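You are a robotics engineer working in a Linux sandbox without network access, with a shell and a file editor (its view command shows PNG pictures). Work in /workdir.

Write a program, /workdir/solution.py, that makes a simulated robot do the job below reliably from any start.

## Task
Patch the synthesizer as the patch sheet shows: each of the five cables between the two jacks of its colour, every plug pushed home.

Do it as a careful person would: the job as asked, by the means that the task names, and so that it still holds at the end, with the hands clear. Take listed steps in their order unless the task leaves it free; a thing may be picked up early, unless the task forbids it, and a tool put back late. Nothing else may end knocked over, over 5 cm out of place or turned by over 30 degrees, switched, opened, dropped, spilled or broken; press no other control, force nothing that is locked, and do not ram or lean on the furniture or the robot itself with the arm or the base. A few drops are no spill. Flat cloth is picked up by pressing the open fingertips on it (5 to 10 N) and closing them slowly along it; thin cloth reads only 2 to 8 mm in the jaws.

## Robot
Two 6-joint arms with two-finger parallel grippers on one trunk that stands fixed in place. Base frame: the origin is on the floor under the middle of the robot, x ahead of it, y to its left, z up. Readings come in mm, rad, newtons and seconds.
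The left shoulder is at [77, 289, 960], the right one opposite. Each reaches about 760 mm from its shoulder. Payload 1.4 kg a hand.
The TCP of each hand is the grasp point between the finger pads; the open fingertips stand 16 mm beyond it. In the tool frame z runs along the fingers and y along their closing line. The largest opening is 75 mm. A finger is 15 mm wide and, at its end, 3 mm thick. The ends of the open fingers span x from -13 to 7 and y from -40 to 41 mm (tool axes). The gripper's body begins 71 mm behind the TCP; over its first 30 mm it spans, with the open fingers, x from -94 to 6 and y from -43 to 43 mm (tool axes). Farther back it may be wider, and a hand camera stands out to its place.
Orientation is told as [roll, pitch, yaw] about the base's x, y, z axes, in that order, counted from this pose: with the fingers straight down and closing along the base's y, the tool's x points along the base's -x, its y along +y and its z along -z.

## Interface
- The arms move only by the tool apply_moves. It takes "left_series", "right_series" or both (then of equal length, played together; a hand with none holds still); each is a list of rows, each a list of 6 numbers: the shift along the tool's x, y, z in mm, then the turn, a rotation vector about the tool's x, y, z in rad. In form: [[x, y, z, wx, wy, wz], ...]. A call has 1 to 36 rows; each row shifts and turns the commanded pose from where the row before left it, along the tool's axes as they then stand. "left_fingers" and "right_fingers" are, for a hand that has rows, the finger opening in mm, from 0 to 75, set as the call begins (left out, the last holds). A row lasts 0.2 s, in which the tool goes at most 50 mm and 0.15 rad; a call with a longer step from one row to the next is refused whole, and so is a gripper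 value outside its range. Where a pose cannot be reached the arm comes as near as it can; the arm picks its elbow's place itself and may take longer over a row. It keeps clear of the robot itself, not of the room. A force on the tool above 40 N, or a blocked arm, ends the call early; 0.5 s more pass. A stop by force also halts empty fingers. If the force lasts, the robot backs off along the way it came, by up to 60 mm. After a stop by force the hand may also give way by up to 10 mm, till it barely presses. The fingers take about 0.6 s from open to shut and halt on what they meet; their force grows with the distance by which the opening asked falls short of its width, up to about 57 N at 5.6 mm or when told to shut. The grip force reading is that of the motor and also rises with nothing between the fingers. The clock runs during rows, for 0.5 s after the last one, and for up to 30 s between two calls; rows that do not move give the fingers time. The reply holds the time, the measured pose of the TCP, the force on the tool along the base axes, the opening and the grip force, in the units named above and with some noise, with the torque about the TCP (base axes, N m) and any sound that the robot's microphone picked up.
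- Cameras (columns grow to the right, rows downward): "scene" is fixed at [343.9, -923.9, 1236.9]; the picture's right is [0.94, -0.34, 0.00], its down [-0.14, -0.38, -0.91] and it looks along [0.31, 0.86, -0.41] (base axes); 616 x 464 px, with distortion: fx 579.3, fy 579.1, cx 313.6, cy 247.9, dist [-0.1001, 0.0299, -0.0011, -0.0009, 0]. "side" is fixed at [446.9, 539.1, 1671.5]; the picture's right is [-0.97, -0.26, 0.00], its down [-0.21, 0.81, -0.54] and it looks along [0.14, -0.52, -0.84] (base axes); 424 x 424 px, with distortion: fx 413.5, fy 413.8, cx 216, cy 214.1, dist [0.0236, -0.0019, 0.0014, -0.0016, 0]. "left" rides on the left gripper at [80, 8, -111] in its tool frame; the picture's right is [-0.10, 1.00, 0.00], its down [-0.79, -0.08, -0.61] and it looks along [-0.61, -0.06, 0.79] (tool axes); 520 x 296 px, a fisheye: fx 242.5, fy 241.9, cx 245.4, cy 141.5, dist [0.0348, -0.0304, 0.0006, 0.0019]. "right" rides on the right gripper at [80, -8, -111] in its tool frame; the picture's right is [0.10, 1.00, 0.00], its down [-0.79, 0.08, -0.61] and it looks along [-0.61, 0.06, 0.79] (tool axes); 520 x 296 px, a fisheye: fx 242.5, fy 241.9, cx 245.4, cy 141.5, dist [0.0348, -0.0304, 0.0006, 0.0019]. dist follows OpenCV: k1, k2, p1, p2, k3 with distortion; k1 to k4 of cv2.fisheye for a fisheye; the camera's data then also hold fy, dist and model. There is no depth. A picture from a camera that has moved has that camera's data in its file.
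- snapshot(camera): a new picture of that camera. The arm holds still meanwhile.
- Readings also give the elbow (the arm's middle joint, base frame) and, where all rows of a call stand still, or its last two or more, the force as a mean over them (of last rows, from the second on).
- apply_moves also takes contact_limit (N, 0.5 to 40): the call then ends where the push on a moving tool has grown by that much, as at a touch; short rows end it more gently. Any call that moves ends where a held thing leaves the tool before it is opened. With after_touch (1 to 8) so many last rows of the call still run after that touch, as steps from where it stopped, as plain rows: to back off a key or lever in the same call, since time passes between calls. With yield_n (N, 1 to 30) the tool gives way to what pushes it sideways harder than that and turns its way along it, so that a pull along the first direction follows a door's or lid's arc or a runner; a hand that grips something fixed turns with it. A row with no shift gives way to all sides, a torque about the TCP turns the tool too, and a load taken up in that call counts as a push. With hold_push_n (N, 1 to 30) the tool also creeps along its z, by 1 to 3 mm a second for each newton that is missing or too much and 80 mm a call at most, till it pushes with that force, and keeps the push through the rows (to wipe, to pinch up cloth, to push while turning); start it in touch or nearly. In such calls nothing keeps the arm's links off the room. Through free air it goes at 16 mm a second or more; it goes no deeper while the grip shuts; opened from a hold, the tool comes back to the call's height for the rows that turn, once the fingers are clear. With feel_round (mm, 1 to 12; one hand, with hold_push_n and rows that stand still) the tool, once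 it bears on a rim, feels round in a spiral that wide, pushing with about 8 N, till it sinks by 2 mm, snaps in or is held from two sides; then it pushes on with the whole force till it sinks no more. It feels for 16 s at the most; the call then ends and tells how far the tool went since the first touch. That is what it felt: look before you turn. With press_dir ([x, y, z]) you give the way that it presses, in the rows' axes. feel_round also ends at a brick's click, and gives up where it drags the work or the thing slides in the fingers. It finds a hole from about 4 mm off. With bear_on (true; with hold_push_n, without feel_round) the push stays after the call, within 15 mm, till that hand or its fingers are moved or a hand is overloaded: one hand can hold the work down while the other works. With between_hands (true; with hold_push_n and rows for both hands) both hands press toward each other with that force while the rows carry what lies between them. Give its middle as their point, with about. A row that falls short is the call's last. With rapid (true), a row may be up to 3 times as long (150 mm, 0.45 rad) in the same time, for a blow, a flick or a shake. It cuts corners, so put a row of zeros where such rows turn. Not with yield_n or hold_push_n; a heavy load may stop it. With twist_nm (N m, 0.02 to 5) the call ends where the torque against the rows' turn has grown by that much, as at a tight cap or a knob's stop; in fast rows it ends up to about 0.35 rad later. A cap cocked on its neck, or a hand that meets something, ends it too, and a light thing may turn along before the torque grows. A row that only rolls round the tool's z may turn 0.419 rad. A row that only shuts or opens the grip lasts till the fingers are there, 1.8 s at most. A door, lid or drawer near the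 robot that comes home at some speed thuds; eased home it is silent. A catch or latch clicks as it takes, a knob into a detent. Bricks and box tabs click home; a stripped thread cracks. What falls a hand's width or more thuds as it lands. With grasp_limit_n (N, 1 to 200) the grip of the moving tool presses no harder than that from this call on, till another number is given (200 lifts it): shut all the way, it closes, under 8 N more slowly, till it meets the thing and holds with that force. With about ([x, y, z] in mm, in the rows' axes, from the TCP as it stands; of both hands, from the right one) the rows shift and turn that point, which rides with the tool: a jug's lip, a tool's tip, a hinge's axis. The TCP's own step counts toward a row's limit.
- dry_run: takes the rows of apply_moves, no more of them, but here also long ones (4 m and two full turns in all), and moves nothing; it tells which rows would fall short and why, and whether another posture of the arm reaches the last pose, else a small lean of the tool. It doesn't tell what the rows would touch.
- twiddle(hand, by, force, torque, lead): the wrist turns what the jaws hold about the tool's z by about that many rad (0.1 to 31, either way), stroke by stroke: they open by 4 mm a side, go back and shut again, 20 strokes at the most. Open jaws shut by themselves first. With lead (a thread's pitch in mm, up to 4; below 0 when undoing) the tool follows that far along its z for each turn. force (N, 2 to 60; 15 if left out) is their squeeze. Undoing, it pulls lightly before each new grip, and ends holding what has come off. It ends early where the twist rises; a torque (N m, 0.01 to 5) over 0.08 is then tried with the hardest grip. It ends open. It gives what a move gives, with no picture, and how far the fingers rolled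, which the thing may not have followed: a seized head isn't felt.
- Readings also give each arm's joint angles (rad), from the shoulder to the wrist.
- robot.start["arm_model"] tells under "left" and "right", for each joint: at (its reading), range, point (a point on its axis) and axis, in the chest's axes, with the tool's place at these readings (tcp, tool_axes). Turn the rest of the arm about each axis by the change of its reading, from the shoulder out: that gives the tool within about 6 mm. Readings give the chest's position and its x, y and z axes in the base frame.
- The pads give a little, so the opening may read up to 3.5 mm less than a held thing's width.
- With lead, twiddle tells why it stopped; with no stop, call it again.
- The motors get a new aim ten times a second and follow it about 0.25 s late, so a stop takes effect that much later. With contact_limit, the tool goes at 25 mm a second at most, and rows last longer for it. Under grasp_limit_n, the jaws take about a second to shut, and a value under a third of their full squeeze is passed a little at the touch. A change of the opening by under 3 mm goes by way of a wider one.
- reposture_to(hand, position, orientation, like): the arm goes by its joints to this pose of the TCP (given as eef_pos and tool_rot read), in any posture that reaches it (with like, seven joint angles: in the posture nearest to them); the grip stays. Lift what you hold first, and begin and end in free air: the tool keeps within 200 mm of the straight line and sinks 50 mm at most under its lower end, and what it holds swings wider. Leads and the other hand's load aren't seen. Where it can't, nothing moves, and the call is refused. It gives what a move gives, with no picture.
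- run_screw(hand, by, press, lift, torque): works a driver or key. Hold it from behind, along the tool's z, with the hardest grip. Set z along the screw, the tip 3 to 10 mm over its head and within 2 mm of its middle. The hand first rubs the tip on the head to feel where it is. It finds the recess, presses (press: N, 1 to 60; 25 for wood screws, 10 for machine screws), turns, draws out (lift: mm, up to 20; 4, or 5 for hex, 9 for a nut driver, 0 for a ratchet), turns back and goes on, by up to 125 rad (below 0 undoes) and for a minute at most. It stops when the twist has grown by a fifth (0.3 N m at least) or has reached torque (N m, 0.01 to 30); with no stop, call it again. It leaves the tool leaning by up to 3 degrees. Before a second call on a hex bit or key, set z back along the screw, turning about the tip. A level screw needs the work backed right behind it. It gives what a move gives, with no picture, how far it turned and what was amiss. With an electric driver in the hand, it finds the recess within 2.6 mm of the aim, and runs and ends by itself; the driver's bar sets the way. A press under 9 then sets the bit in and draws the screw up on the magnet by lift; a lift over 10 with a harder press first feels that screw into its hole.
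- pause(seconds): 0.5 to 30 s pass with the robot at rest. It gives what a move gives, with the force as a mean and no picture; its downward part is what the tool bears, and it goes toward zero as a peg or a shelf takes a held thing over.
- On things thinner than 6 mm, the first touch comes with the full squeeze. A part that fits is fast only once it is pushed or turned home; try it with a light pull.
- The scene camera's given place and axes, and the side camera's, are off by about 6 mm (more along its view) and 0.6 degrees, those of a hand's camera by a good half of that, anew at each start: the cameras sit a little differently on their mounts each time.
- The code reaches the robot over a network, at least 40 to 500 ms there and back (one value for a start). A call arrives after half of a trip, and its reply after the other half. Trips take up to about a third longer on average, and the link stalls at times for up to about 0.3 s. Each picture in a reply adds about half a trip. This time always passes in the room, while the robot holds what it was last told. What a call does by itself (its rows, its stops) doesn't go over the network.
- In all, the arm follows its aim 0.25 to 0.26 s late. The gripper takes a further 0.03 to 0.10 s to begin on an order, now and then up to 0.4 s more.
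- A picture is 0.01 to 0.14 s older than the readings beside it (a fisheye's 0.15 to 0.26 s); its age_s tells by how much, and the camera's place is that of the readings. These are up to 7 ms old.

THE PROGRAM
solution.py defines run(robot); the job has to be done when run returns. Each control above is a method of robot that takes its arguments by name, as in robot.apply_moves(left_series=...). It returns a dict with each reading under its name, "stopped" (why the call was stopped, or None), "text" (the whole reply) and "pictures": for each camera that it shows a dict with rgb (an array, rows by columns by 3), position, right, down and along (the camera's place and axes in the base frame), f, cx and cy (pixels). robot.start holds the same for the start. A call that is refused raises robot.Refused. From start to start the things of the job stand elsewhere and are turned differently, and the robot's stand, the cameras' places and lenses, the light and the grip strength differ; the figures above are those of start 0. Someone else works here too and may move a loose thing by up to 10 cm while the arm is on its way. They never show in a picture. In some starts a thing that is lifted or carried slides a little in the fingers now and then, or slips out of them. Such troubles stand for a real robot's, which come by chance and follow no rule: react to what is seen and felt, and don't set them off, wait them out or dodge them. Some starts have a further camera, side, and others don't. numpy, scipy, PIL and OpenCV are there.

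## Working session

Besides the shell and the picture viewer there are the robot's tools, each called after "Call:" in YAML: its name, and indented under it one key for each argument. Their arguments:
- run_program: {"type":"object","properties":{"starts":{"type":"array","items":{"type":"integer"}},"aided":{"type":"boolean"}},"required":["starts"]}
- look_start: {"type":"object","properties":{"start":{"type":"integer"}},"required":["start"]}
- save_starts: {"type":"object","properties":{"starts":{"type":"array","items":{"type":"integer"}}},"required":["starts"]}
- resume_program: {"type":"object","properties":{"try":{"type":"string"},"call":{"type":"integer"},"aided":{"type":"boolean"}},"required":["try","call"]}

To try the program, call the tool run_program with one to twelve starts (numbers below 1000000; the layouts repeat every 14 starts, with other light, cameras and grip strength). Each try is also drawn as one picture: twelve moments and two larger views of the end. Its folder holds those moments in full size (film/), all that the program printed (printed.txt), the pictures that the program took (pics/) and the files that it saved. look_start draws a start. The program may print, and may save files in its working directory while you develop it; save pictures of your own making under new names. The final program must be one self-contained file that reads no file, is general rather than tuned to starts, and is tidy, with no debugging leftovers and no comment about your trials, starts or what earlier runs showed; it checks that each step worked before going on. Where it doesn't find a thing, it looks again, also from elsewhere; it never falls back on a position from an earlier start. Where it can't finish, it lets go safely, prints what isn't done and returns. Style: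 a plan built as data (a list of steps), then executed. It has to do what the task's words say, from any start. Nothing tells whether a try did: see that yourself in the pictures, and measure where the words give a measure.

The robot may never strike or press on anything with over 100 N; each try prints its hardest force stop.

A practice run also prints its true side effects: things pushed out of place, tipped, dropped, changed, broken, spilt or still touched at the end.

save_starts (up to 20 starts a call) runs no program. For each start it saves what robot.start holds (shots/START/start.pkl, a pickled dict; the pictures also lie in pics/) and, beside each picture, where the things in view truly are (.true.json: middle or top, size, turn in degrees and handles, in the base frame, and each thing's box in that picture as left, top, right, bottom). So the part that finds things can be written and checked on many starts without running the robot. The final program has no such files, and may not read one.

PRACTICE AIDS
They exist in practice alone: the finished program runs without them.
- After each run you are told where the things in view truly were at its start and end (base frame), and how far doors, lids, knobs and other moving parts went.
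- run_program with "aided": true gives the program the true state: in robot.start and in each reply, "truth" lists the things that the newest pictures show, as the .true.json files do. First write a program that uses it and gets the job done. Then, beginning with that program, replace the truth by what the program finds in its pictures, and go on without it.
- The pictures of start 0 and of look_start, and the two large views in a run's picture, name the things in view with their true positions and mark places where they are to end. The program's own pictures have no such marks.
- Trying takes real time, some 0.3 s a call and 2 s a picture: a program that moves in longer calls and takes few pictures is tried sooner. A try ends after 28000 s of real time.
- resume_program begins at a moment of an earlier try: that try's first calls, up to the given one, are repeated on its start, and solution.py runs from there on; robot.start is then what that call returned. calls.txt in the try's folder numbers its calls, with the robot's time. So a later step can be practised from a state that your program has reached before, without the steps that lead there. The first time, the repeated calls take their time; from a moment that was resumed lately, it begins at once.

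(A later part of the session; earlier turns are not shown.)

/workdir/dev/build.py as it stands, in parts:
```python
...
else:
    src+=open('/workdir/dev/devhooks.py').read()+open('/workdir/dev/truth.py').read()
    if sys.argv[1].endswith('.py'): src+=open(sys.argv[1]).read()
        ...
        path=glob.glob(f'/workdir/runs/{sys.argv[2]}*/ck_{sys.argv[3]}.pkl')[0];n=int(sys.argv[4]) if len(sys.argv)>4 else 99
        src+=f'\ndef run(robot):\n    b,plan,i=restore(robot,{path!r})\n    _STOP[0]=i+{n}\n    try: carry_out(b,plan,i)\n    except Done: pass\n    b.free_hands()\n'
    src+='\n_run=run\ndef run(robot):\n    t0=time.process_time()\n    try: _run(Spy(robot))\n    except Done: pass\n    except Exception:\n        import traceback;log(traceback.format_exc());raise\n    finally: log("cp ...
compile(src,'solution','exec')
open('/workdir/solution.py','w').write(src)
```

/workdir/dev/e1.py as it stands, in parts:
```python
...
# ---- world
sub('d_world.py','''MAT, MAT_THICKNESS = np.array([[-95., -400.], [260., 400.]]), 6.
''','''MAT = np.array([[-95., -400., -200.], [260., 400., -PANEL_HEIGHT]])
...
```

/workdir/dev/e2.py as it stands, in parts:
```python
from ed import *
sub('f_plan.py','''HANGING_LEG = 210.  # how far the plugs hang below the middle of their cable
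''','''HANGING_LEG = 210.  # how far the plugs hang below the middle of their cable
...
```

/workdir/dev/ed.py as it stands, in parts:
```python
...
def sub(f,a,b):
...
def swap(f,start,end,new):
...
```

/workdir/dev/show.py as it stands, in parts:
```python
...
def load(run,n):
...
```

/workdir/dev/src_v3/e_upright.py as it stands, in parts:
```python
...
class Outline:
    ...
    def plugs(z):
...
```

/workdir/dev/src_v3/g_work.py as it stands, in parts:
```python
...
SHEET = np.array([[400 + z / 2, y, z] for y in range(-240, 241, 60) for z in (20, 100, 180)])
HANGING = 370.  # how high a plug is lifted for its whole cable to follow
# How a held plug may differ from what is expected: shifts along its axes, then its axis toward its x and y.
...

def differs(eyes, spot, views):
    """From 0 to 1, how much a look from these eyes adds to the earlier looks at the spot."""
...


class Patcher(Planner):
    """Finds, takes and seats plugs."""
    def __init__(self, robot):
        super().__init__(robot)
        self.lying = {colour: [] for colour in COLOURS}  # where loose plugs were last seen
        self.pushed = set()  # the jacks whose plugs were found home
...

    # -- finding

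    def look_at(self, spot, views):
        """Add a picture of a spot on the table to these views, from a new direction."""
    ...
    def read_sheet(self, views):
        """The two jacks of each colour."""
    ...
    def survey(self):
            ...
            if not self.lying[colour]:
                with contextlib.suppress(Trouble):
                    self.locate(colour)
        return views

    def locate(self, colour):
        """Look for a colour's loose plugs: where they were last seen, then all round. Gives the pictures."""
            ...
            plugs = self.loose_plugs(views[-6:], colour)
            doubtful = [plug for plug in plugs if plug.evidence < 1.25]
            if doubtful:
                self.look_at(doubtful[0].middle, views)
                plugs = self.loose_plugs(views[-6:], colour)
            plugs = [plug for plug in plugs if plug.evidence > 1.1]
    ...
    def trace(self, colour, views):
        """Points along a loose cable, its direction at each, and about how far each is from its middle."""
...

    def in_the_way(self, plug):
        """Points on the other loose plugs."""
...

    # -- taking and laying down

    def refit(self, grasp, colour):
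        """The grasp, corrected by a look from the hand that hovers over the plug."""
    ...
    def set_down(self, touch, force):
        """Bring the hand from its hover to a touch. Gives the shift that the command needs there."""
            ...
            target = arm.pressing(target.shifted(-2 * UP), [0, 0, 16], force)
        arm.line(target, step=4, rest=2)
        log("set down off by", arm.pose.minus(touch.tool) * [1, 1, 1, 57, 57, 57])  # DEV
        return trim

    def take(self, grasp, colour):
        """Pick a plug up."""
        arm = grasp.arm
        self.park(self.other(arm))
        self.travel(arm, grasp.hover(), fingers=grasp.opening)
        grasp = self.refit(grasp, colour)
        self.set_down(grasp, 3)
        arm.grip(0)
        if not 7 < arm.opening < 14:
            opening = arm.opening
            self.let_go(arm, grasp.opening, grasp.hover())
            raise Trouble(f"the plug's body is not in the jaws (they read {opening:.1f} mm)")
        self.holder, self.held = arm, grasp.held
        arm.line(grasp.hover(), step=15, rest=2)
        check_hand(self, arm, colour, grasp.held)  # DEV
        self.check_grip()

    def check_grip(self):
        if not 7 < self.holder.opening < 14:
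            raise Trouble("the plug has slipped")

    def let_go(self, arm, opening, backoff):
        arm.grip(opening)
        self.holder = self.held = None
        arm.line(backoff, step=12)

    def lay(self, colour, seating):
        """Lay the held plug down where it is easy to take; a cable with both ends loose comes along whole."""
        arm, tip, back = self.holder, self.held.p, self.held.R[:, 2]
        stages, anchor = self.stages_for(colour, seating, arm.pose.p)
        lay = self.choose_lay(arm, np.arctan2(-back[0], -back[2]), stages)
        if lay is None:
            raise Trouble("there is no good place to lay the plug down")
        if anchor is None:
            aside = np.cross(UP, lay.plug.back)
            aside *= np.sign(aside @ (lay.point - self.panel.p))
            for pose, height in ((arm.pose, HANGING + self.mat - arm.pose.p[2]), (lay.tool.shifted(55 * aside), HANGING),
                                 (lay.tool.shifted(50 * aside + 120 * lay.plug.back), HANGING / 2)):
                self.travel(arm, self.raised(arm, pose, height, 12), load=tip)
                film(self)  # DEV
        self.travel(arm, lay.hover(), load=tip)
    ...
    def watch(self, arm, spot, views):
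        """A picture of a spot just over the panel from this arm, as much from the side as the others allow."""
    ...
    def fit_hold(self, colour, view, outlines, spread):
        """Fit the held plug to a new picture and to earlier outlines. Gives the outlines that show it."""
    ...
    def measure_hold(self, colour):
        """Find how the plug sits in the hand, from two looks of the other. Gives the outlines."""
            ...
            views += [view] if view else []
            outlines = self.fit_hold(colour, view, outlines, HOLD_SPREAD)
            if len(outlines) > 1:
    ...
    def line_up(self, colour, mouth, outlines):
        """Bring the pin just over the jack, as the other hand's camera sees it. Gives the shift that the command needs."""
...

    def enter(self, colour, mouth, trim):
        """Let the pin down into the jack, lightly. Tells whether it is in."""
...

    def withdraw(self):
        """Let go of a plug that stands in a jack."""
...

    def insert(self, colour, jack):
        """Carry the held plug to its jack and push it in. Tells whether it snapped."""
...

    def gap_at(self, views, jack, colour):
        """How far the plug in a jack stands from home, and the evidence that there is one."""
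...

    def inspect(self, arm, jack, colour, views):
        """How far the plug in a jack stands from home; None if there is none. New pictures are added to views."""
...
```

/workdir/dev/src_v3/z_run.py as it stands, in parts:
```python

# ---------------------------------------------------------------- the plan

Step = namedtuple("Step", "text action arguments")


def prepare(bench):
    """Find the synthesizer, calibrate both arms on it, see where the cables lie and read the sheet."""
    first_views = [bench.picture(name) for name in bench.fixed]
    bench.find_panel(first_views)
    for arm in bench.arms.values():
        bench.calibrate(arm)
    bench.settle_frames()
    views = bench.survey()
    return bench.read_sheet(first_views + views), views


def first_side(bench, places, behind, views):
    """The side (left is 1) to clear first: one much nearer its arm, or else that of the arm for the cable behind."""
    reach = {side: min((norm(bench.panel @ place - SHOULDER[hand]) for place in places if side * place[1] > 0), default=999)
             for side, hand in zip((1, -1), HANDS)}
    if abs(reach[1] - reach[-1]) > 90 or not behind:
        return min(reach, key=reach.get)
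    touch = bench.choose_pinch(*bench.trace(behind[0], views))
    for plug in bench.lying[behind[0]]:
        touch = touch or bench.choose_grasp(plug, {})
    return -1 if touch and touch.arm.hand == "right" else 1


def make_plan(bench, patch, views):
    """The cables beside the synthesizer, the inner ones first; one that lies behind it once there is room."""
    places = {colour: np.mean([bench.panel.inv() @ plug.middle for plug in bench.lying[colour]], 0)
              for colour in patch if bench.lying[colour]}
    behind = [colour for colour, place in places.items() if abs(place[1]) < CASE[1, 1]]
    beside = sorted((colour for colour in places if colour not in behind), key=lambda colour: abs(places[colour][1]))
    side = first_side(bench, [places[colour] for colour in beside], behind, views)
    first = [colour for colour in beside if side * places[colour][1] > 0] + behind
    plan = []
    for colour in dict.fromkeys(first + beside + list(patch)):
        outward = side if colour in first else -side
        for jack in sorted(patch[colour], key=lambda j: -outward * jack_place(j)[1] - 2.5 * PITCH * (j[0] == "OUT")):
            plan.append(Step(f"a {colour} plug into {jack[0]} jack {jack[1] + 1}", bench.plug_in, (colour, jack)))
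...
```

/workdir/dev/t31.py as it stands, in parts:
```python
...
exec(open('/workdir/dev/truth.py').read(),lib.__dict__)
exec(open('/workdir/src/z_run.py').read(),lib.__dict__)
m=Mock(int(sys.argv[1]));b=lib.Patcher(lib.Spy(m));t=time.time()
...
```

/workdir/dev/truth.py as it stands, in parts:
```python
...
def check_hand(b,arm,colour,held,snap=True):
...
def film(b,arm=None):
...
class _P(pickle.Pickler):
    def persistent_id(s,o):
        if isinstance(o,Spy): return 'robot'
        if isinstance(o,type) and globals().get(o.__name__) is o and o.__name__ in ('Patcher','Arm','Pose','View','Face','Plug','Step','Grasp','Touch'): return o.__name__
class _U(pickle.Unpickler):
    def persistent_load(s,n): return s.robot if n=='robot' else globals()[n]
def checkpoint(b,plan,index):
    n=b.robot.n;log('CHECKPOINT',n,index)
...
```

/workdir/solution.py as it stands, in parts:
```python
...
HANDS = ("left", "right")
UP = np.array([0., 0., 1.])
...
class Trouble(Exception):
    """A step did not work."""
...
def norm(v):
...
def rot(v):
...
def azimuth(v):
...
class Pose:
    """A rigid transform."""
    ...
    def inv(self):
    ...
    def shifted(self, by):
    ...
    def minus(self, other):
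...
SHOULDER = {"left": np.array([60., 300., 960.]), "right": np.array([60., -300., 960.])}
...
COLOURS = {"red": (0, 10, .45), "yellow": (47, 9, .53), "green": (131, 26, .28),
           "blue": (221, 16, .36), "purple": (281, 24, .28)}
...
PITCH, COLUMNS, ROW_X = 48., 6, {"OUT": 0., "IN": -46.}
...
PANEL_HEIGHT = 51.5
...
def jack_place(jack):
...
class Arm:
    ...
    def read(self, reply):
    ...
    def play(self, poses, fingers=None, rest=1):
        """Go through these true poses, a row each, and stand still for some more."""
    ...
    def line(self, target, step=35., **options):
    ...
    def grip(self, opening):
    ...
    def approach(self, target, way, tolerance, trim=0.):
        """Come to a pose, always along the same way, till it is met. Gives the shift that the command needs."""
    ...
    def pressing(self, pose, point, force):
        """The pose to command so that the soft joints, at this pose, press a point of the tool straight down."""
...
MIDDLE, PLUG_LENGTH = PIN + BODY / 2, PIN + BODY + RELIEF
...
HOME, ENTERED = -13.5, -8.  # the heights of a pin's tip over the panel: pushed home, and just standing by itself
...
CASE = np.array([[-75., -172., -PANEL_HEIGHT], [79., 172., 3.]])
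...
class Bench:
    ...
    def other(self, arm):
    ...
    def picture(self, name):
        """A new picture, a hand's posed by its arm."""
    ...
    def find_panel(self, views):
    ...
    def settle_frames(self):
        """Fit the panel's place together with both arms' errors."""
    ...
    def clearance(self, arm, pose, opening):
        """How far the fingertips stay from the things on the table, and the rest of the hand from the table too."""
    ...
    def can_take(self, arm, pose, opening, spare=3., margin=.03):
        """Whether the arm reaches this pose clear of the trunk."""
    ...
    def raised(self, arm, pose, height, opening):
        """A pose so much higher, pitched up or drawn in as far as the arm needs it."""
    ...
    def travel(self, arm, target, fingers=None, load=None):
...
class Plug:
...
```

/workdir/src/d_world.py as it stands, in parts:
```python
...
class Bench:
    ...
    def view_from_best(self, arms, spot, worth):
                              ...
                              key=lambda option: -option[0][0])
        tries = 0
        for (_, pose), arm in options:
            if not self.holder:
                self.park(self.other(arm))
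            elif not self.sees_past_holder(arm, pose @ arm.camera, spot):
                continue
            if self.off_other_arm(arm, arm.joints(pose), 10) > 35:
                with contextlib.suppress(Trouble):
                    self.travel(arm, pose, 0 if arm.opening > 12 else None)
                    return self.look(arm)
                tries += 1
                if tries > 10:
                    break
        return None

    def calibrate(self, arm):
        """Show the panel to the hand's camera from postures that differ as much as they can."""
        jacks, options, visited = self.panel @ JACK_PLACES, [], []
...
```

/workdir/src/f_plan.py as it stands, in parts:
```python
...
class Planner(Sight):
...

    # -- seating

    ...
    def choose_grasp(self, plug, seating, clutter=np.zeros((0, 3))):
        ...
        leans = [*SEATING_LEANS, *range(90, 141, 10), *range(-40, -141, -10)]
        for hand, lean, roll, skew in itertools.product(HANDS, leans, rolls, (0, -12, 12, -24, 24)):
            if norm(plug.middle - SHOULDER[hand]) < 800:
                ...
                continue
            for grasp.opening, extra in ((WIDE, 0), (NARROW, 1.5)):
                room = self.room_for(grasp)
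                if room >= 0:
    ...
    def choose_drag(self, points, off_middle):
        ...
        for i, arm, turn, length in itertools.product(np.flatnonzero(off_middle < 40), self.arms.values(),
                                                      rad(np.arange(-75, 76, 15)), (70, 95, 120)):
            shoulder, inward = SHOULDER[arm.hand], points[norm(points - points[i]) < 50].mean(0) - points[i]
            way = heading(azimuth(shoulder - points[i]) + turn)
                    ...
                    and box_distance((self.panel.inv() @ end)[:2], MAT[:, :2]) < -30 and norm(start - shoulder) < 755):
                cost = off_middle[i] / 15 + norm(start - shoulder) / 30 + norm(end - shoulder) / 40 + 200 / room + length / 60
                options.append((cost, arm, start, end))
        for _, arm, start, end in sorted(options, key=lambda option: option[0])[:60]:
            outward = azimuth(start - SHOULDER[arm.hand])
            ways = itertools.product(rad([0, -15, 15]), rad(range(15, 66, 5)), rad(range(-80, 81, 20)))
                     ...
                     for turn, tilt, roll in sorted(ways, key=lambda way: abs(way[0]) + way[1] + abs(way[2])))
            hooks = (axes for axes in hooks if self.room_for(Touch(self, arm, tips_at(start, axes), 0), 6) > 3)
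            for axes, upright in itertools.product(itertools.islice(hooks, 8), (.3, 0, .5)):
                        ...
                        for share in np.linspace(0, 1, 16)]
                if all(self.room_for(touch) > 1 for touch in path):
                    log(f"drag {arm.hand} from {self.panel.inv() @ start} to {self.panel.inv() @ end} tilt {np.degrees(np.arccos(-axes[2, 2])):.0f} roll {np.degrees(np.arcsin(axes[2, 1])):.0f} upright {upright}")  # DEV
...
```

```bash
cd /workdir/dev; cat > e3.py <<'E'
from ed import *
sub('f_plan.py','(0, -12, 12, -24, 24)):','range(-36, 37, 12)):')
sub('f_plan.py','''            for grasp.opening, extra in ((WIDE, 0), (NARROW, 1.5)):
''','''            for opening, extra in ((WIDE, 0), (NARROW, 1.5)):
                grasp.opening = opening + abs(skew) / 6
''')
sub('f_plan.py','(70, 95, 120)):\n            shoulder','(70, 100, 130)):\n            shoulder')
sub('f_plan.py','norm(start - shoulder) / 30 + norm(end - shoulder) / 40 + 200 / room + length / 60','norm(start - shoulder) / 30 + norm(end - shoulder) / 20 + 150 / room + length / 60')
sub('f_plan.py','option: option[0])[:60]:\n            outward','option: option[0])[:120]:\n            outward')
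swap('g_work.py','HANGING = 370.','def differs','''HANGING = 420.  # how high a plug is lifted for its whole cable to hang
# How a held plug may differ from what is expected: shifts along its axes, then its axis toward its x and y.
HOLD_SPREAD = np.array([3, 2.5, 5, .15, .03])
# Where the pin is tried, one try after the other (mm from the jack's middle).
PROBES = ((0, 0, 0), (0, 0, 0), (-1.3, 0, 0), (0, 1.3, 0), (0, -1.3, 0), (1.3, 0, 0))


''')
swap('g_work.py','        self.lying = {colour','    # -- finding','''        self.patch = {}  # the two jacks of each colour
        self.lying = {colour: [] for colour in COLOURS}  # where loose plugs were last seen
        self.home, self.doubted = set(), set()  # the jacks whose plugs snapped in; those that may have popped since
        self.held, self.spread = None, None  # the held plug's pose in the tool frame, and how unsure that is
        self.setbacks, self.moves = Counter(), Counter()  # for each colour: failed steps, and times it was laid anew

''')
swap('g_work.py','    def in_the_way(self','    # -- taking and laying','''    def anchor(self, colour):
        """Where a plug of this colour is seated, or None."""
        return next((self.panel @ jack_place(jack) for jack in self.seated if self.seated[jack] == colour), None)

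    def stages_for(self, colour, seating, start, lane=None):
        """The places to lay a plug of this colour, clear of the other loose plugs and their cables."""
        others = [plug.at(s) for other in COLOURS for plug in self.lying[other] for s in range(0, 200, 30)
                  if other != colour or lane is None and s < 60 and norm(plug.middle - start) > 45]
        return self.stages(seating, start, np.array(others), self.anchor(colour), lane)

''')
sub('g_work.py','''        arm.line(target, step=4, rest=2)
        log("set down''','''        with contextlib.suppress(Trouble):
            arm.line(target, step=4, rest=2)
        log("set down''')
swap('g_work.py','    def take(self','    # -- seating','''    def take(self, grasp, colour):
        """Pick a plug up."""
        arm, plug = grasp.arm, grasp.plug
        self.park(self.other(arm))
        self.travel(arm, grasp.hover(), fingers=grasp.opening)
        grasp = self.refit(grasp, colour)
        self.set_down(grasp, 3)
        arm.grip(0)
        if not 7 < arm.opening < 14:
            opening = arm.opening
            self.let_go(arm, grasp.opening, grasp.hover())
            raise Trouble(f"the plug's body is not in the jaws (they read {opening:.1f} mm)")
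        self.holder, self.trail = arm, [grasp.hover()]
        self.held, self.spread = grasp.held, HOLD_SPREAD * (1 + grasp.deeper / 13)
        self.lying[colour] = [other for other in self.lying[colour] if other is not plug] or [plug]
        arm.line(grasp.hover(), step=15, rest=2)
        check_hand(self, arm, colour, grasp.held)  # DEV
        self.check_grip()

    def check_grip(self):
        if not 7 < self.holder.opening < 14:
            raise Trouble("the plug has slipped")

    def let_go(self, arm, opening, backoff):
        arm.grip(opening)
        self.holder = self.held = None
        arm.line(backoff, step=12)

    def lay(self, lay, colour):
        """Lay the held plug down."""
        self.travel(lay.arm, lay.hover(), load=self.held.p)
        self.check_grip()
        self.set_down(lay, 1)
        self.let_go(lay.arm, NARROW, lay.hover())
        self.lying[colour] = [lay.plug]
        film(self)  # DEV

    def bring_along(self, lay):
        """Lift the held plug till its cable hangs, and lay the other plug out beside the place for this one."""
        arm, y = self.holder, (self.panel.inv() @ lay.plug.middle)[1]
        lifted = self.raised(arm, arm.pose, self.mat + HANGING - arm.pose.p[2], 12)
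        self.travel(arm, lifted)
        film(self)  # DEV
        for x, lane, lower in ((150, 0, 0), (-50, LANE, 0), (-50, LANE, 55), (0, LANE, 105), (60, LANE, 160), (110, LANE, 210)):
            place = self.panel @ [x, y - np.sign(y) * lane, HANGING - PANEL_HEIGHT - lower]
            hanging_from = lay.plug.at(PLUG_LENGTH + 45)
            self.travel(arm, self.raised(arm, lay.tool.shifted(place - hanging_from), 0, 12))
            arm.play([], rest=8 if x < 0 else 1)
            film(self)  # DEV

    def lay_by_the_middle(self, pinch, lane, colour):
        """Lift a loose cable by its middle and lay it out where its plugs are easy to take."""
        arm, (plug, path) = pinch.arm, lane
        self.park(self.other(arm))
        self.travel(arm, pinch.hover(), fingers=pinch.opening)
        self.set_down(pinch, 6)
        film(self, arm)  # DEV
        arm.grip(0)
        self.holder, self.trail = arm, [pinch.hover()]
        arm.line(pinch.hover(), step=10, rest=2)
        film(self, arm)  # DEV
        if arm.opening < .4:
            raise Trouble("the fingertips missed the cable")
        for pose in (pinch.tool, path[0]):
            self.travel(arm, self.raised(arm, pose, HANGING_LEG + 100 + self.mat - pose.p[2], 0))
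            film(self)  # DEV
        self.lying[colour] = [plug]
        arm.line(path[0], step=15, rest=12)
        film(self)  # DEV
        arm.follow(path[1:], 15, rest=2)
        film(self)  # DEV
        self.let_go(arm, WIDE, Touch(self, arm, path[-1], WIDE).hover())
        film(self)  # DEV

    def drag(self, path):
        """Slide the shut fingertips over the mat, and a cable with them."""
        arm = path[0].arm
        self.park(self.other(arm))
        self.travel(arm, path[0].hover(), fingers=0)
        trim = self.set_down(path[0], 2)
        film(self, arm)  # DEV
        arm.play([arm.pressing(touch.tool.shifted(trim - 2 * UP), [0, 0, 16], 2) for touch in path[1:]], rest=2)
        film(self, arm)  # DEV
        arm.line(path[-1].hover(), step=8)

    def move_whole_cable(self, colour, seating, grasp, views):
        """Take one step toward laying a loose cable out beside the synthesizer, by its middle or by a plug."""
        points, tangents, off_middle = self.trace(colour, views)
        pinch, drag = self.choose_pinch(points, tangents, off_middle), None
        if pinch is None or pinch.cost > 2.4 - self.setbacks[colour] / 5:
            drag = self.choose_drag(points, off_middle)
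        touch = pinch or drag and drag[-1]
        lane = touch and self.choose_lane(touch, self.stages_for(colour, seating, touch.tool.p, 0))
        lay = grasp and self.choose_lay(grasp.arm, grasp.lean, self.stages_for(colour, seating, grasp.point, LANE))
        if lane and drag:
            self.drag(drag)
        elif lane and not (lay and self.setbacks[colour] % 3 == 2):
            self.lay_by_the_middle(pinch, lane, colour)
            self.moves[colour] += 1
        elif lay and (grasp.bite > 2.3 or self.setbacks[colour]):
            self.take(grasp, colour)
            self.bring_along(lay)
            self.lay(lay, colour)
            self.moves[colour] += 1
        else:
            raise Blocked(f"no hand gets at the {colour} cable")

    def fetch(self, colour, jack):
        """Take a plug so that it can go into the jack, or else make that easier. Tells whether a plug is held."""
        views, seating, place = self.locate(colour), self.seating_costs(jack), self.panel @ jack_place(jack)
        for plug, own in itertools.product(self.lying[colour], self.patch[colour]):
            if plug.back[2] > .8 and norm(self.panel.inv() @ plug.tip - jack_place(own) - ENTERED * UP) < 10:
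                self.seated[own] = colour
                return False
        grasps = [self.choose_grasp(plug, seating, self.clutter(views, plug)) for plug in self.lying[colour]]
        grasp = min(filter(None, grasps), key=lambda g: g.cost + norm(g.point - place) / 12, default=None)
        awkward = not all(g and g.bite > 3.5 for g in grasps) or (self.panel.inv() @ grasp.point)[0] > CASE[1, 0] and not grasp.direct
        if self.anchor(colour) is None and awkward and (self.moves[colour] < 3 or grasp is None):
            self.move_whole_cable(colour, seating, grasp, views)
            return False
        if grasp is None:
            raise Blocked(f"no hand gets at the {colour} plug")
        if grasp.direct:
            self.take(grasp, colour)
            return True
        lay = self.choose_lay(grasp.arm, grasp.lean, self.stages_for(colour, seating, grasp.point))
        if lay is None:
            raise Blocked("there is no good place to lay the plug down")
        self.take(grasp, colour)
        self.lay(lay, colour)
        return False

''')
sub('g_work.py','outlines = self.fit_hold(colour, view, outlines, HOLD_SPREAD)','outlines = self.fit_hold(colour, view, outlines, self.spread)')
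swap('g_work.py','    def enter(self','    def withdraw','''    def enter(self, mouth, trim):
        """Let the pin down into the jack, lightly. Tells whether it is in."""
        arm = self.holder
        tool = (mouth @ self.held.inv()).shifted(trim)
        arm.play([arm.pressing(tool.shifted(h * UP), self.held.p, max(-h / 2.5, 0)) for h in (3, 1, -1, -3, -5, -7)], rest=3)
        log("enter tip", arm.pose @ self.held.p - mouth.p, arm.force)  # DEV
        return (arm.pose @ self.held.p - mouth.p)[2] < -4.8 and arm.force[2] < 8

    def push(self, mouth, most):
        """Push the entered plug straight down, harder and harder, up to this force. Tells whether it snapped."""
        arm, held, before = self.holder, self.held, self.ear.home
        entered = arm.pose @ held.p

        def at(height):
            return Pose([*entered[:2], mouth.p[2] + height], mouth.R) @ held.inv()

        for force in range(5, most + 1, 3):
            depth = max((arm.pose @ held.p - mouth.p)[2] - 1.5, HOME - 3)
            arm.line(arm.pressing(at(depth), held.p, force), rest=3)
            log("push", force, "tip", arm.pose @ held.p - mouth.p, arm.force, self.ear.home - before)  # DEV
            if self.ear.home > before or norm(arm.force) > force + 10:
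                break
        arm.line(at(max((arm.pose @ held.p - mouth.p)[2], HOME)), rest=2)
        return self.ear.home > before

    def grip_anew(self, mouth):
        """Take a fresh hold of the plug that stands in the jack, as steep as the arm allows. Gives the upright mouth."""
        arm, tip = self.holder, self.holder.pose @ self.held.p
        upright = Pose(mouth.p, rot([0, 0, azimuth(mouth.R[:, 0])]))
        plug = Pose([*tip[:2], max(tip[2], mouth.p[2] + ENTERED - 2)], upright.R)
        for held in (in_hand(rad(lean)) for lean in (65, 70, 75, 80)):
            if all(self.can_take(arm, plug.shifted(h * UP) @ held.inv(), NARROW, 5, .08) for h in (0, HOME - ENTERED)):
                arm.line(arm.pose, rest=2)
                arm.grip(16)
                arm.line(plug @ held.inv(), step=4, rest=2)
                arm.line((plug @ held.inv()).shifted(.7 * (plug.p - arm.pose @ held.p)), rest=2)
                arm.grip(0)
                self.held = held
                log("regrip", arm.pose @ held.p - plug.p)  # DEV
                self.check_grip()
                return upright
        return mouth

    def push_home(self, mouth):
        """Push the entered plug till it snaps, with a fresh hold where it jams or the hand lacks room. Tells whether it did."""
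        tips, rest = self.clearance(self.holder, mouth.shifted(HOME * UP) @ self.held.inv(), NARROW)
        snapped = self.push(mouth, 17 if tips > 2 and rest > 7 else 5)
        for most in (17, 17, 20):
            if not snapped:
                mouth = self.grip_anew(mouth)
                snapped = self.push(mouth, most)
        self.withdraw()
        return snapped

''')
swap('g_work.py','    def insert(self','    def gap_at','''    def carry(self, colour, jack, target):
        """Take the held plug to a pose over its jack; over the top of the standing cables if its own spans them."""
        arm, anchor = self.holder, self.anchor(colour)
        self.park(self.other(arm))
        if anchor is not None and norm(anchor - self.panel @ jack_place(jack)) > 2 * PITCH < norm(target.p - arm.pose.p):
            for pose in (arm.pose, target):
                way = (pose.p - anchor) * [1, 1, 0]
                high = Pose(anchor + way * min(1, 190 / norm(way)) + 215 * UP, pose.R)
                self.travel(arm, self.raised(arm, high, 0, 12), load=self.held.p)
                film(self)  # DEV
        self.travel(arm, target, load=self.held.p)

    def insert(self, colour, jack):
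        """Carry the held plug to its jack and push it in. Tells whether it snapped."""
        arm, slants = self.holder, rad([0, -2, 2, -4, 4, -6, 6])
        for probe in PROBES:
            seat = self.seat_for(arm, self.held, jack, slants=slants)
            if seat is None:
                raise Trouble("the plug sits too badly in the hand to reach its jack")
            log("mouth turn", np.degrees(seat.turn), seat.cost)  # DEV
            over = seat.mouth.shifted(16 * UP) @ self.held.inv()
            if norm(over.p - arm.pose.p) > 25 or norm(over.minus(arm.pose)[3:]) > .3:
                self.carry(colour, jack, over.shifted(24 * UP))
            arm.line(over, step=8, rest=3)
            outlines = self.measure_hold(colour)
            measured = self.seat_for(arm, self.held, jack, seat.turn + rad([0, -7.5, 7.5]), slants)
            if measured is None or norm(measured.mouth.p - seat.mouth.p) > 5:
                continue
            mouth = measured.mouth.shifted(measured.mouth.R @ probe)
            if self.enter(mouth, self.line_up(colour, mouth, outlines)):
                self.seated[jack] = colour
                return self.push_home(mouth)
            arm.line(arm.pose.shifted(12 * UP), step=6)
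        raise Trouble("the pin does not find the jack")

''')
swap('g_work.py','    def inspect(self',None,'''    def inspect(self, jack, views):
        """How far the plug in a jack stands from home; None if there is none. New pictures are added to views."""
        spot = self.panel @ jack_place(jack) + 8 * UP
        for arm in sorted(2 * list(self.arms.values()), key=lambda arm: norm(spot - SHOULDER[arm.hand])):
            if len(views) > 1:
                gap, evidence = self.gap_at(views, jack, self.seated[jack])
                if abs(evidence) > .7:
                    return gap if evidence > 0 else None
            view = self.watch(arm, spot, views)
            views += [view] if view else []
        return None

    def push_again(self, jack):
        """Take hold of a plug that stands in its jack, and push it home. Tells whether it snapped."""
        gap, colour = self.inspect(jack, []), self.seated.pop(jack)
        if gap is None:
            self.lying[colour] = [Plug(self.panel @ jack_place(jack), UP)]
            raise Trouble("the plug does not stand in its jack")
        seating = self.seating_costs(jack)
        hand, lean = min(seating, key=seating.get, default=(None, None))
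        seat = hand and self.seat_for(self.arms[hand], in_hand(rad(lean)), jack)
        self.seated[jack] = colour
        if seat is None:
            raise Blocked("no hand gets at the plug")
        arm, held = self.arms[hand], in_hand(rad(lean))
        tool = seat.mouth.shifted((HOME + np.clip(gap, 2, 6)) * UP) @ held.inv()
        self.park(self.other(arm))
        self.travel(arm, self.raised(arm, tool @ Pose([0, 0, -30]), 40, NARROW), fingers=NARROW + 2)
        arm.approach(tool, -tool.R[:, 2], 1.5)
        arm.grip(0)
        self.holder, self.held = arm, held
        self.check_grip()
        return self.push_home(seat.mouth)

    def plug_in(self, colour, jack):
        """One try at getting a plug of this colour home in this jack; it may end with the cable only laid better."""
        if jack in self.seated:
            done = self.push_again(jack) or jack in self.doubted
        elif self.fetch(colour, jack):
            done = self.insert(colour, jack)
        else:
            return
        if not done:
            raise Trouble("the plug does not snap in")
        self.home.add(jack)
        if self.home.issuperset(self.patch[colour]):
            self.lying[colour] = []

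    # -- when something has gone wrong

    def review(self):
        """If plugs were heard to pop, find the likeliest and take them as no longer home. Tells whether all was well."""
        popped, views = len(self.home) - self.ear.home, []
        if popped > 0:
            gaps = {jack: self.inspect(jack, views) for jack in self.home}
            ranked = sorted(gaps, key=lambda jack: 99 if gaps[jack] is None else gaps[jack] - 50 * (jack in self.doubted))
            self.home.difference_update(ranked[-popped:])
            self.doubted.update(jack for jack in ranked[-popped:] if gaps[jack] is not None)
            log("POPPED", ranked[-popped:], gaps)  # DEV
        return popped <= 0

    def recover(self, colour, jack):
        """After a step has failed: take a held plug back the way it came and lay it down, and clear the hands."""
        arm = self.holder
        if arm and self.held and 7 < arm.opening < 14 and jack not in self.seated:
            with contextlib.suppress(Trouble):
                self.park(self.other(arm))
                reached = np.argmin([norm(pose.p - arm.pose.p) for pose in self.trail])
                arm.follow(self.trail[reached::-1], 15)
                lean = np.arctan2(-self.held.R[0, 2], -self.held.R[2, 2])
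                lay = self.choose_lay(arm, lean, self.stages_for(colour, self.seating_costs(jack), arm.pose.p))
                if lay:
                    self.lay(lay, colour)
        if self.holder and self.held:
            self.lying[colour] = [Plug([*arm.pose.p[:2], self.ground(arm.pose.p)], UP)]
        self.free_hands()

    def lowered(self, arm):
        """The pose straight below the hand from which a thing that it lets go has no way to fall."""
        pose = arm.pose
        for lower in (arm.pose.shifted(-depth * UP) for depth in range(10, 500, 10)):
            if (not self.can_take(arm, lower, WIDE) or min(self.clearance(arm, lower, WIDE)) < 15
                    or lower.p[2] < self.ground(lower.p) + 40):
                break
            pose = lower
        return pose

    def free_hands(self):
        arm = self.holder
        if arm:
            with contextlib.suppress(Trouble):
                arm.line(self.lowered(arm) if arm.opening > .4 else arm.pose, step=15)
                self.let_go(arm, WIDE, self.raised(arm, arm.pose @ Pose([0, 0, -20]), 20, WIDE))
            self.holder = self.held = None
        for arm in 2 * list(self.arms.values()):
            with contextlib.suppress(Trouble):
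                self.park(arm)
''')
open(W+'z_run.py','w').write('''

# ---------------------------------------------------------------- the plan

Step = namedtuple("Step", "text action colour jack")
MOST_TRIES = 18  # for each cable


def prepare(bench):
    """Find the synthesizer, calibrate both arms on it, see where the cables lie and read the sheet."""
    first_views = [bench.picture(name) for name in bench.fixed]
    bench.find_panel(first_views)
    for arm in bench.arms.values():
        bench.calibrate(arm)
    bench.settle_frames()
    bench.patch = bench.read_sheet(first_views + bench.survey())


def loose_end(bench, colour):
    """About where a cable's loose plugs lie (panel frame)."""
    return np.mean([bench.panel.inv() @ plug.middle for plug in bench.lying[colour]] or [np.zeros(3)], 0)


def cable_order(bench):
    """The cables of one side, the inner one first; then any behind the synthesizer; then those of the other side.

    The first side is one that is much nearer to its arm, or else that toward which the plugs behind lie.
    """
    places = {colour: loose_end(bench, colour) for colour in bench.patch}
    behind = [colour for colour in places if abs(places[colour][1]) < CASE[1, 1]]
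    beside = sorted((colour for colour in places if colour not in behind), key=lambda colour: abs(places[colour][1]))

    def reach(side):
        distances = [norm(bench.panel @ places[colour] - SHOULDER[HANDS[side < 0]]) for colour in beside if side * places[colour][1] > 0]
        return min(distances, default=999) - 90 * any(side * places[colour][1] > 0 for colour in behind)

    side = min((1, -1), key=reach)
    return list(dict.fromkeys([colour for colour in beside if side * places[colour][1] > 0] + behind + beside))


def make_plan(bench, order):
    """The steps that are left, cable by cable; but an IN jack waits for the OUT jack behind it, which it would bar."""
    wanted, plan = {}, []
    for colour in order:
        side = np.sign(loose_end(bench, colour)[1])
        for jack in sorted(bench.patch[colour], key=lambda j: -side * jack_place(j)[1] - 2.5 * PITCH * (j[0] == "OUT")):
            if jack not in bench.home:
                wanted[jack] = colour
    while wanted:
        jack = next(jack for jack in wanted if jack[0] == "OUT" or ("OUT", jack[1]) not in wanted)
        colour = wanted.pop(jack)
        plan.append(Step(f"a {colour} plug into {jack[0]} jack {jack[1] + 1}", bench.plug_in, colour, jack))
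    return plan


def postpone(bench, order, colour):
    """Let the next unfinished cable go first."""
    later = [other for other in order[order.index(colour) + 1:] if not bench.home.issuperset(bench.patch[other])]
    if later:
        order.remove(colour)
        order.insert(order.index(later[0]) + 1, colour)


def carry_out(bench, plan, order, tries):
    """Do the steps in turn, till one does not end with its plug home and all earlier ones still so."""
    for step in plan:
        checkpoint(bench, order, tries)  # DEV
        log("=========", step.text)  # DEV
        tries[step.colour] += 1
        try:
            step.action(step.colour, step.jack)
        except Trouble as trouble:
            log("TROUBLE", trouble)  # DEV
            print(f"{step.text}: {trouble}")
            bench.recover(step.colour, step.jack)
            bench.setbacks[step.colour] += 1
            if isinstance(trouble, Blocked) or bench.setbacks[step.colour] % 5 == 0:
                postpone(bench, order, step.colour)
        if tries[step.colour] >= MOST_TRIES:
            order.remove(step.colour)
            return
        if not bench.review() or step.jack not in bench.home:
            return


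def work(bench, order, tries):
    while plan := make_plan(bench, order):
        carry_out(bench, plan, order, tries)
        if not make_plan(bench, order):
            bench.free_hands()
            bench.review()


def run(robot):
    bench = Patcher(robot)
    try:
        prepare(bench)
        work(bench, cable_order(bench), Counter())
    except Trouble as trouble:
        print(trouble)
        bench.free_hands()
    left = [step.text for step in make_plan(bench, list(bench.patch))]
    print("Not done: " + "; ".join(left or ["the whole patch"]) if left or not bench.patch else "All plugs are home.")
''')
s=open('truth.py').read()
s=s.replace("'Grasp','Touch')","'Grasp','Touch','Ear')")
i=s.index('def checkpoint');s=s[:i]+'''def checkpoint(b,order,tries):
    n=b.robot.n;index=sum(tries.values());log('CHECKPOINT',n,index)
    _P(open(f'ck_{n}.pkl','wb')).dump((b,order,tries,dict(_TRUTH)))
    if index>=_STOP[0]: raise Done()
class Done(Exception): pass
_STOP=[999]
def restore(robot,path):
    u=_U(open(path,'rb'));u.robot=robot;b,order,tries,t=u.load();_TRUTH.update(t)
    robot.n=int(path.split('_')[-1][:-4])
    return b,order,tries
'''
open('truth.py','w').write(s)
s=open('build.py').read()
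s=s.replace("b,plan,i=restore(robot,{path!r})\\n    _STOP[0]=i+{n}\\n    try: carry_out(b,plan,i)","b,order,tries=restore(robot,{path!r})\\n    _STOP[0]=sum(tries.values())+{n}\\n    try: work(b,order,tries)")
open('build.py','w').write(s)
E
python e3.py; python build.py dev; python -m pyflakes ../solution.py 2>&1 | head; python t30.py 1 0 2 3 6 10 11 2>&1 | sed 's/  */ /g' | cut -c1-140
```

```text
python3.13: No module named pyflakes
start 0 [526. -5. 795.5] 0 [array([ 3.9, -7.1, -0.9]), array([-14.8, -8. , 2.1])]
 grasp right lean 140 roll -15 skew -24 bite 3.8 direct False cost 15.2 room 2.5 open 32.0 deeper 0.0 clutter 0/0
 stage cost 8.8 at [ -35. -320. -45.5] heading 60
 pinch left at [187. 108. -51.5] tilt 52 yaw -39 cost 3.6 room 6
 drag left from [185.5 93.5 -51.5] to [146.3 167.8 -51.5] tilt 50 roll 15 upright 0.3
 pinch left at [157.2 168.1 -51.5] tilt 36 yaw -12 cost 1.9 room 16
 lane cost 8.9 at [-55. 260. -45.5] heading 0 yaw -75
 time 6.5
start 2 [523. -50. 795.5] 0 [array([-6.1, -5.3, 1. ]), array([ 3.3, -1.4, -0.6])]
 grasp right lean 120 roll -25 skew 0 bite 2.4 direct False cost 13.0 room 13.5 open 28.0 deeper 0.0 clutter 0/0
 stage cost 8.7 at [ -35. -320. -45.5] heading 0
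 time 3.5
start 3 [520. -44. 795.5] 0 [array([-8.4, 2.3, 1.4]), array([ 6.8, 0.3, -1.3])]
 grasp right lean -100 roll -25 skew 0 bite 2.4 direct False cost 12.7 room 12.4 open 28.0 deeper 0.0 clutter 0/0
 stage cost 8.2 at [ -15. -340. -45.5] heading 75
 time 3.7
start 6 [528. -87. 795.5] 1 [array([-8.9, 2. , 1.4]), array([ -3.2, -12.2, 0.1])]
 grasp right lean 130 roll -20 skew -12 bite 3.1 direct False cost 13.6 room 9.4 open 30.0 deeper 0.0 clutter 0/0
 stage cost 8.5 at [ -35. -320. -45.5] heading 60
 time 2.6
start 10 [526. 55.9 795.5] 3 [array([-22.7, 15.1, 2.4]), array([-4.8, -2.1, 0.8])]
 pinch left at [187. 108. -51.5] tilt 52 yaw -34 cost 3.5 room 6
 drag left from [190.8 94.5 -51.5] to [151.3 233. -51.5] tilt 50 roll 15 upright 0
 pinch left at [154.8 233.4 -51.5] tilt 36 yaw 15 cost 1.3 room 23
 lane cost 9.8 at [-55. 260. -45.5] heading 0 yaw -59
 time 8.7
start 11 [ 523. -150. 795.5] 0 [array([22.4, 9.5, -5.5]), array([22.4, -6.4, -5.3])]
 grasp right lean -80 roll -25 skew 0 bite 2.4 direct False cost 12.4 room 12.2 open 28.0 deeper 0.0 clutter 0/0
 stage cost 8.1 at [ -15. -340. -45.5] heading 75
 time 2.1
```

```bash
cd /workdir/dev; cat > e4.py <<'E'
from ed import *
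sub('f_plan.py','tips_at(start, axes), 0), 6) > 3)','tips_at(start, axes), 0), 4) >= 0)')
sub('f_plan.py','if all(self.room_for(touch) > 1 for touch in path):','if all(self.room_for(touch) >= 0 for touch in path):')
sub('g_work.py','if pinch is None or pinch.cost > 2.4 - self.setbacks[colour] / 5:','if pinch is None or pinch.cost > 2.4 - self.setbacks[colour] / 5 and not self.dragged:')
sub('g_work.py','''        if lane and drag:
''','''        self.dragged = bool(lane and drag)
        if self.dragged:
''')
sub('g_work.py','''and times it was laid anew
''','''and times it was laid anew
        self.dragged = False  # whether the last thing done to a whole cable was to drag it
''')
sub('g_work.py','''            doubtful = [plug for plug in plugs if plug.evidence < 1.25]
            if doubtful:
                self.look_at(doubtful[0].middle, views)
''','''            if plugs and (plugs[-1].evidence < 1.25 or len(plugs) == 1 and self.anchor(colour) is None):
                self.look_at(plugs[-1].middle, views)
''')
swap('d_world.py','        tries = 0\n        for (_, pose)','    def calibrate','''        tries = 0
        for (_, pose), arm in options:
            if self.holder and not self.sees_past_holder(arm, pose @ arm.camera, spot):
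                continue
            try:
                if not self.holder:
                    self.park(self.other(arm))
                if self.off_other_arm(arm, arm.joints(pose), 10) > 35:
                    self.travel(arm, pose, 0 if arm.opening > 12 else None)
                    return self.look(arm)
            except Trouble:
                tries += 1
                if tries > 10:
                    break
        return None

''')
E
python e4.py; python build.py dev; python t30.py 1 0 2 3 6 2>&1 | sed 's/  */ /g' | cut -c1-140 | grep -v "grasp\|stage"
```

```text
start 0 [526. -5. 795.5] 0 [array([ 3.9, -7.1, -0.9]), array([-14.8, -8. , 2.1])]
 pinch left at [187. 108. -51.5] tilt 52 yaw -39 cost 3.6 room 6
 drag left from [185.5 93.5 -51.5] to [118.3 220.8 -51.5] tilt 40 roll -39 upright 0.3
 pinch left at [122.5 226.6 -51.5] tilt 28 yaw 22 cost 1.4 room 14
 lane cost 9.1 at [-55. 260. -45.5] heading 0 yaw 54
 time 5.8
start 2 [523. -50. 795.5] 0 [array([-6.1, -5.3, 1. ]), array([ 3.3, -1.4, -0.6])]
 drag left from [189.3 94.2 -51.5] to [165.4 236.2 -51.5] tilt 50 roll 42 upright 0.3
 pinch left at [166.8 232.6 -51.5] tilt 40 yaw 12 cost 1.3 room 19
 lane cost 9.8 at [-55. 260. -45.5] heading 0 yaw -65
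 time 5.2
start 3 [520. -44. 795.5] 0 [array([-8.4, 2.3, 1.4]), array([ 6.8, 0.3, -1.3])]
 drag left from [189.4 94.2 -51.5] to [164.5 236. -51.5] tilt 50 roll 42 upright 0.3
 pinch left at [166. 232.5 -51.5] tilt 40 yaw 5 cost 1.4 room 34
 lane cost 9.8 at [-55. 260. -45.5] heading 0 yaw -65
 time 5.2
start 6 [528. -87. 795.5] 1 [array([-8.9, 2. , 1.4]), array([ -3.2, -12.2, 0.1])]
 time 2.7
```

Call:
run_program:
  starts: [16]
  aided: true

```text
start 16: the program ran to its end; ended at 2058 s after 1036 calls; force stops 0; side effects: none; picture: runs/016_start16/film.png
truly, at the start (base frame, mm): red patch cable middle [579.0, 285.0, 746.0]; red patch plug middle [470.0, 307.0, 750.0], turned -90.0 degrees; red patch plug middle [470.0, 263.0, 750.0], turned -90.0 degrees; yellow patch cable middle [579.0, 190.0, 746.0]; yellow patch plug middle [470.0, 212.0, 750.0], turned -90.0 degrees; yellow patch plug middle [470.0, 168.0, 750.0], turned -90.0 degrees; green patch cable middle [579.0, -290.0, 746.0]; green patch plug middle [470.0, -268.0, 750.0], turned -90.0 degrees; green patch plug middle [470.0, -312.0, 750.0], turned -90.0 degrees; blue patch cable middle [579.0, -385.0, 746.0]; blue patch plug middle [470.0, -363.0, 750.0], turned -90.0 degrees; blue patch plug middle [470.0, -407.0, 750.0], turned -90.0 degrees; purple patch cable middle [710.0, -21.0, 746.0]; purple patch plug middle [688.0, -130.0, 750.0], turned 0.0 degrees; purple patch plug middle [732.0, -130.0, 750.0], turned 0.0 degrees; desk synthesizer middle [525.0, -50.0, 777.0], turned -90.0 degrees
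truly, at the end (base frame, mm): red patch cable middle [515.0, 55.0, 861.0]; red patch plug middle [478.0, -26.0, 806.0], turned -125.0 degrees; red patch plug middle [523.0, 22.0, 806.0], turned -86.0 degrees; yellow patch cable middle [531.0, 121.0, 875.0]; yellow patch plug middle [477.0, 70.0, 807.0], turned -147.0 degrees; yellow patch plug middle [523.0, 70.0, 807.0], turned -102.0 degrees; green patch cable middle [510.0, -151.0, 844.0]; green patch plug middle [523.0, -122.0, 806.0], turned -93.0 degrees; green patch plug middle [477.0, -75.0, 806.0], turned -33.0 degrees; blue patch cable middle [531.0, -172.0, 856.0]; blue patch plug middle [523.0, -74.0, 806.0], turned -96.0 degrees; blue patch plug middle [433.0, -211.0, 764.0], turned -92.0 degrees; purple patch cable middle [542.0, -118.0, 857.0]; purple patch plug middle [523.0, -27.0, 806.0], turned 78.0 degrees; purple patch plug middle [477.0, -170.0, 806.0], turned 104.0 degrees
a green plug into IN jack 4: the plug sits too badly in the hand to reach its jack
a blue plug into IN jack 5: there is no good place to lay the plug down
a purple plug into IN jack 6: the fingertips missed the cable
a purple plug into OUT jack 3: no hand gets at the purple cable
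a blue plug into IN jack 5: no hand gets at the blue plug
a purple plug into OUT jack 3: the plug's body is not in the jaws (they read 15.7 mm)
a blue plug into IN jack 5: no loose blue plug is in sight
a blue plug into IN jack 5: there is no good place to lay the plug down
a blue plug into IN jack 5: there is no good place to lay the plug down
a blue plug into IN jack 5: there is no good place to lay the plug down
a blue plug into IN jack 5: there is no good place to lay the plug down
a blue plug into IN jack 5: no hand gets at the blue plug
a blue plug into IN jack 5: there is no good place to lay the plug down
a blue plug into IN jack 5: there is no good place to lay the plug down
a blue plug into IN jack 5: there is no good place to lay the plug down
a blue plug into IN jack 5: there is no good place to lay the plug down
a blue plug into IN jack 5: there is no good place to lay the plug down
a blue plug into IN jack 5: there is no good place to lay the plug down
a blue plug into IN jack 5: there is no good place to lay the plug down
a blue plug into IN jack 5: there is no good place to lay the plug down
a blue plug into IN jack 5: there is no good place to lay the plug down
Not done: a blue plug into IN jack 5
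```

```bash
cd /workdir; python dev/brief.py 016_start16 | head -70; python dev/brief.py 016_start16 3 4 5 | cut -c1-200 | head -50
```

```text
106s p18 == green OUT5
178s p25 regrip [-0.1 1.7 1.1]
194s p25 == blue OUT4
271s p32 == green IN4
322s p38 TROUBLE the plug sits too badly in the hand to reach its jack
339s p38 stage cost 4.6 at [5. -300. -45.5] heading 90
360s p39 == green IN4
429s p46 == blue IN5
449s p49 TROUBLE there is no good place to lay the plug down
463s p49 == purple IN6
510s p54 drag left from [184.2 92. -51.5] to [124.6 223.1 -51.5] tilt 45 roll 38 upright 0.3
510s p54 lane cost 10.1 at [-55. 360. -45.5] heading -0 yaw 70
510s p54 stage cost 8.7 at [-35. -320. -45.5] heading -0
530s p58 == purple IN6
587s p63 pinch left at [115.8 155.7 -51.5] tilt 48 yaw -71 cost 5.1 room 5
587s p63 lane cost 10.6 at [-35. 360. -45.5] heading -0 yaw 70
608s p67 TROUBLE the fingertips missed the cable
620s p67 == purple OUT3
662s p71 TROUBLE no hand gets at the purple cable
674s p71 == blue IN5
683s p73 TROUBLE no hand gets at the blue plug
692s p73 == purple OUT3
739s p78 pinch left at [139.4 208.7 -51.5] tilt 48 yaw -66 cost 2.0 room 17
739s p78 lane cost 10.6 at [-35. 360. -45.5] heading -0 yaw 70
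798s p87 == purple OUT3
854s p94 TROUBLE the plugs body is not in the jaws (they read 15.7 mm)
858s p94 == purple OUT3
940s p102 regrip [0.4 -0.7 -0.7]
952s p102 == purple IN6
1094s p117 == blue IN5
1166s p122 TROUBLE no loose blue plug is in sight
1172s p122 == blue IN5
1188s p125 TROUBLE there is no good place to lay the plug down
1202s p125 == yellow OUT1
1277s p133 == yellow IN1
1363s p140 == blue IN5
1380s p142 TROUBLE there is no good place to lay the plug down
1395s p142 == red OUT2
1543s p157 regrip [-0.1 0.9 -1.5]
1559s p157 == red IN3
1706s p172 regrip [0.1 0.3 -1.3]
1718s p172 == blue IN5
1738s p174 TROUBLE there is no good place to lay the plug down
1752s p174 == blue IN5
1761s p176 TROUBLE there is no good place to lay the plug down
1775s p176 == blue IN5
1787s p178 TROUBLE no hand gets at the blue plug
1796s p178 == blue IN5
1806s p180 TROUBLE there is no good place to lay the plug down
1820s p180 == blue IN5
1837s p183 TROUBLE there is no good place to lay the plug down
1851s p183 == blue IN5
1868s p186 TROUBLE there is no good place to lay the plug down
1882s p186 == blue IN5
1892s p188 TROUBLE there is no good place to lay the plug down
1906s p188 == blue IN5
1923s p191 TROUBLE there is no good place to lay the plug down
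1938s p191 == blue IN5
1947s p193 TROUBLE there is no good place to lay the plug down
1963s p193 == blue IN5
1980s p196 TROUBLE there is no good place to lay the plug down
1995s p196 == blue IN5
2012s p199 TROUBLE there is no good place to lay the plug down
2027s p199 == blue IN5
2044s p202 TROUBLE there is no good place to lay the plug down
2058s p202 cpu 730.6428122660001
360s p39 CHECKPOINT 208 3
360s p39 == green IN4
368s p41 LYING green [[8.2 -308.1 -45.2] head 91 rise 0 ev 1.6] TRUE [[0. -72. 12.5] head 0 rise 90, [9. -311. -45.5] head 89 rise 0]
368s p41 grasp right lean 75 roll 0 skew 0 bite 6.0 direct True cost 2.1 room 14.5 open 28.0 deeper 0.4 clutter 0/54
374s p42 refit by [0.2 -0.4 0.7] turn -0 evidence 0.92 [1. 1. 0. 1.]
378s p42 set down off by [-0.5 1.9 -2. 0.3 -0.2 -0.4]
382s p43  INHAND tip [37.5 0.8 19.4] model [30. 0. 18.] lean 76.8 ERR [-0.7 -7.6 0.5]
399s p44 hold [33.5 -1.7 20. ] was [30. 0. 18.] lean 75.7 side 1.6 [True_] from [-83.5 183. 122.5]
399s p44  INHAND tip [32. -2.6 19.7] model [33.5 -1.7 20. ] lean 75.9 ERR [0.1 -0.9 1.4]
404s p45 hold [32.7 -1.8 19.8] was [33.5 -1.7 20. ] lean 75.4 side 2.6 [True_, True_] from [-238.6 125.1 121. ]
404s p45  INHAND tip [32. -2.6 19.7] model [32.7 -1.8 19.8] lean 75.9 ERR [0.1 -0.8 0.7]
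410s p46 hold [32.4 -2.2 19.8] was [32.7 -1.8 19.8] lean 75.4 side 2.7 [True_, True_] from [-238.7 124.9 121. ]
410s p46  INHAND tip [32.4 -4.3 19.9] model [32.4 -2.2 19.8] lean 76.2 ERR [0.1 -2.1 -0.1]
415s p46 enter tip [-0.7 0.2 -7.7] [-0.2 -0.5 2.1]
419s p46  TEXT [heard: snap]
429s p46 CHECKPOINT 251 4
429s p46 == blue IN5
449s p49 LYING blue [[-88.1 -160.7 -27.7] head -1 rise 63 ev 1.8] TRUE [[0. -24. 12.5] head 0 rise 90, [-89.2 -161. -29.7] head -0 rise 65]
449s p49 grasp left lean -50 roll -30 skew 36 bite 6.0 direct False cost 13.1 room 4.2 open 34.0 deeper 8.0 clutter 0/0
449s p49 TROUBLE there is no good place to lay the plug down
463s p49 CHECKPOINT 265 5
463s p49 == purple IN6
491s p52 LYING purple [[205.9 -75.6 -45.4] head 73 rise -17 ev 1.4, [162.8 -75.6 -45.6] head 90 rise -2 ev 1.3] TRUE [[165. -78. -45.5] head 90 rise 0, [209. -78. -45.5] head 90 rise 0]
491s p52 grasp right lean -110 roll -40 skew 0 bite 5.5 direct False cost 10.4 room 21.0 open 28.0 deeper 0.0 clutter 0/171
491s p52 grasp right lean 120 roll -25 skew 0 bite 2.9 direct False cost 12.7 room 11.8 open 28.0 deeper 0.0 clutter 0/236
510s p54 trace 42 (float64(182.3443415072682), array([186.2, 105.6, -49.5]))
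510s p54 drag left from [184.2 92. -51.5] to [124.6 223.1 -51.5] tilt 45 roll 38 upright 0.3
510s p54 lane cost 10.1 at [-55. 360. -45.5] heading -0 yaw 70
510s p54 stage cost 8.7 at [-35. -320. -45.5] heading -0
521s p54 set down off by [-2.7 1.4 -3. 0.1 0.5 0.1]
```

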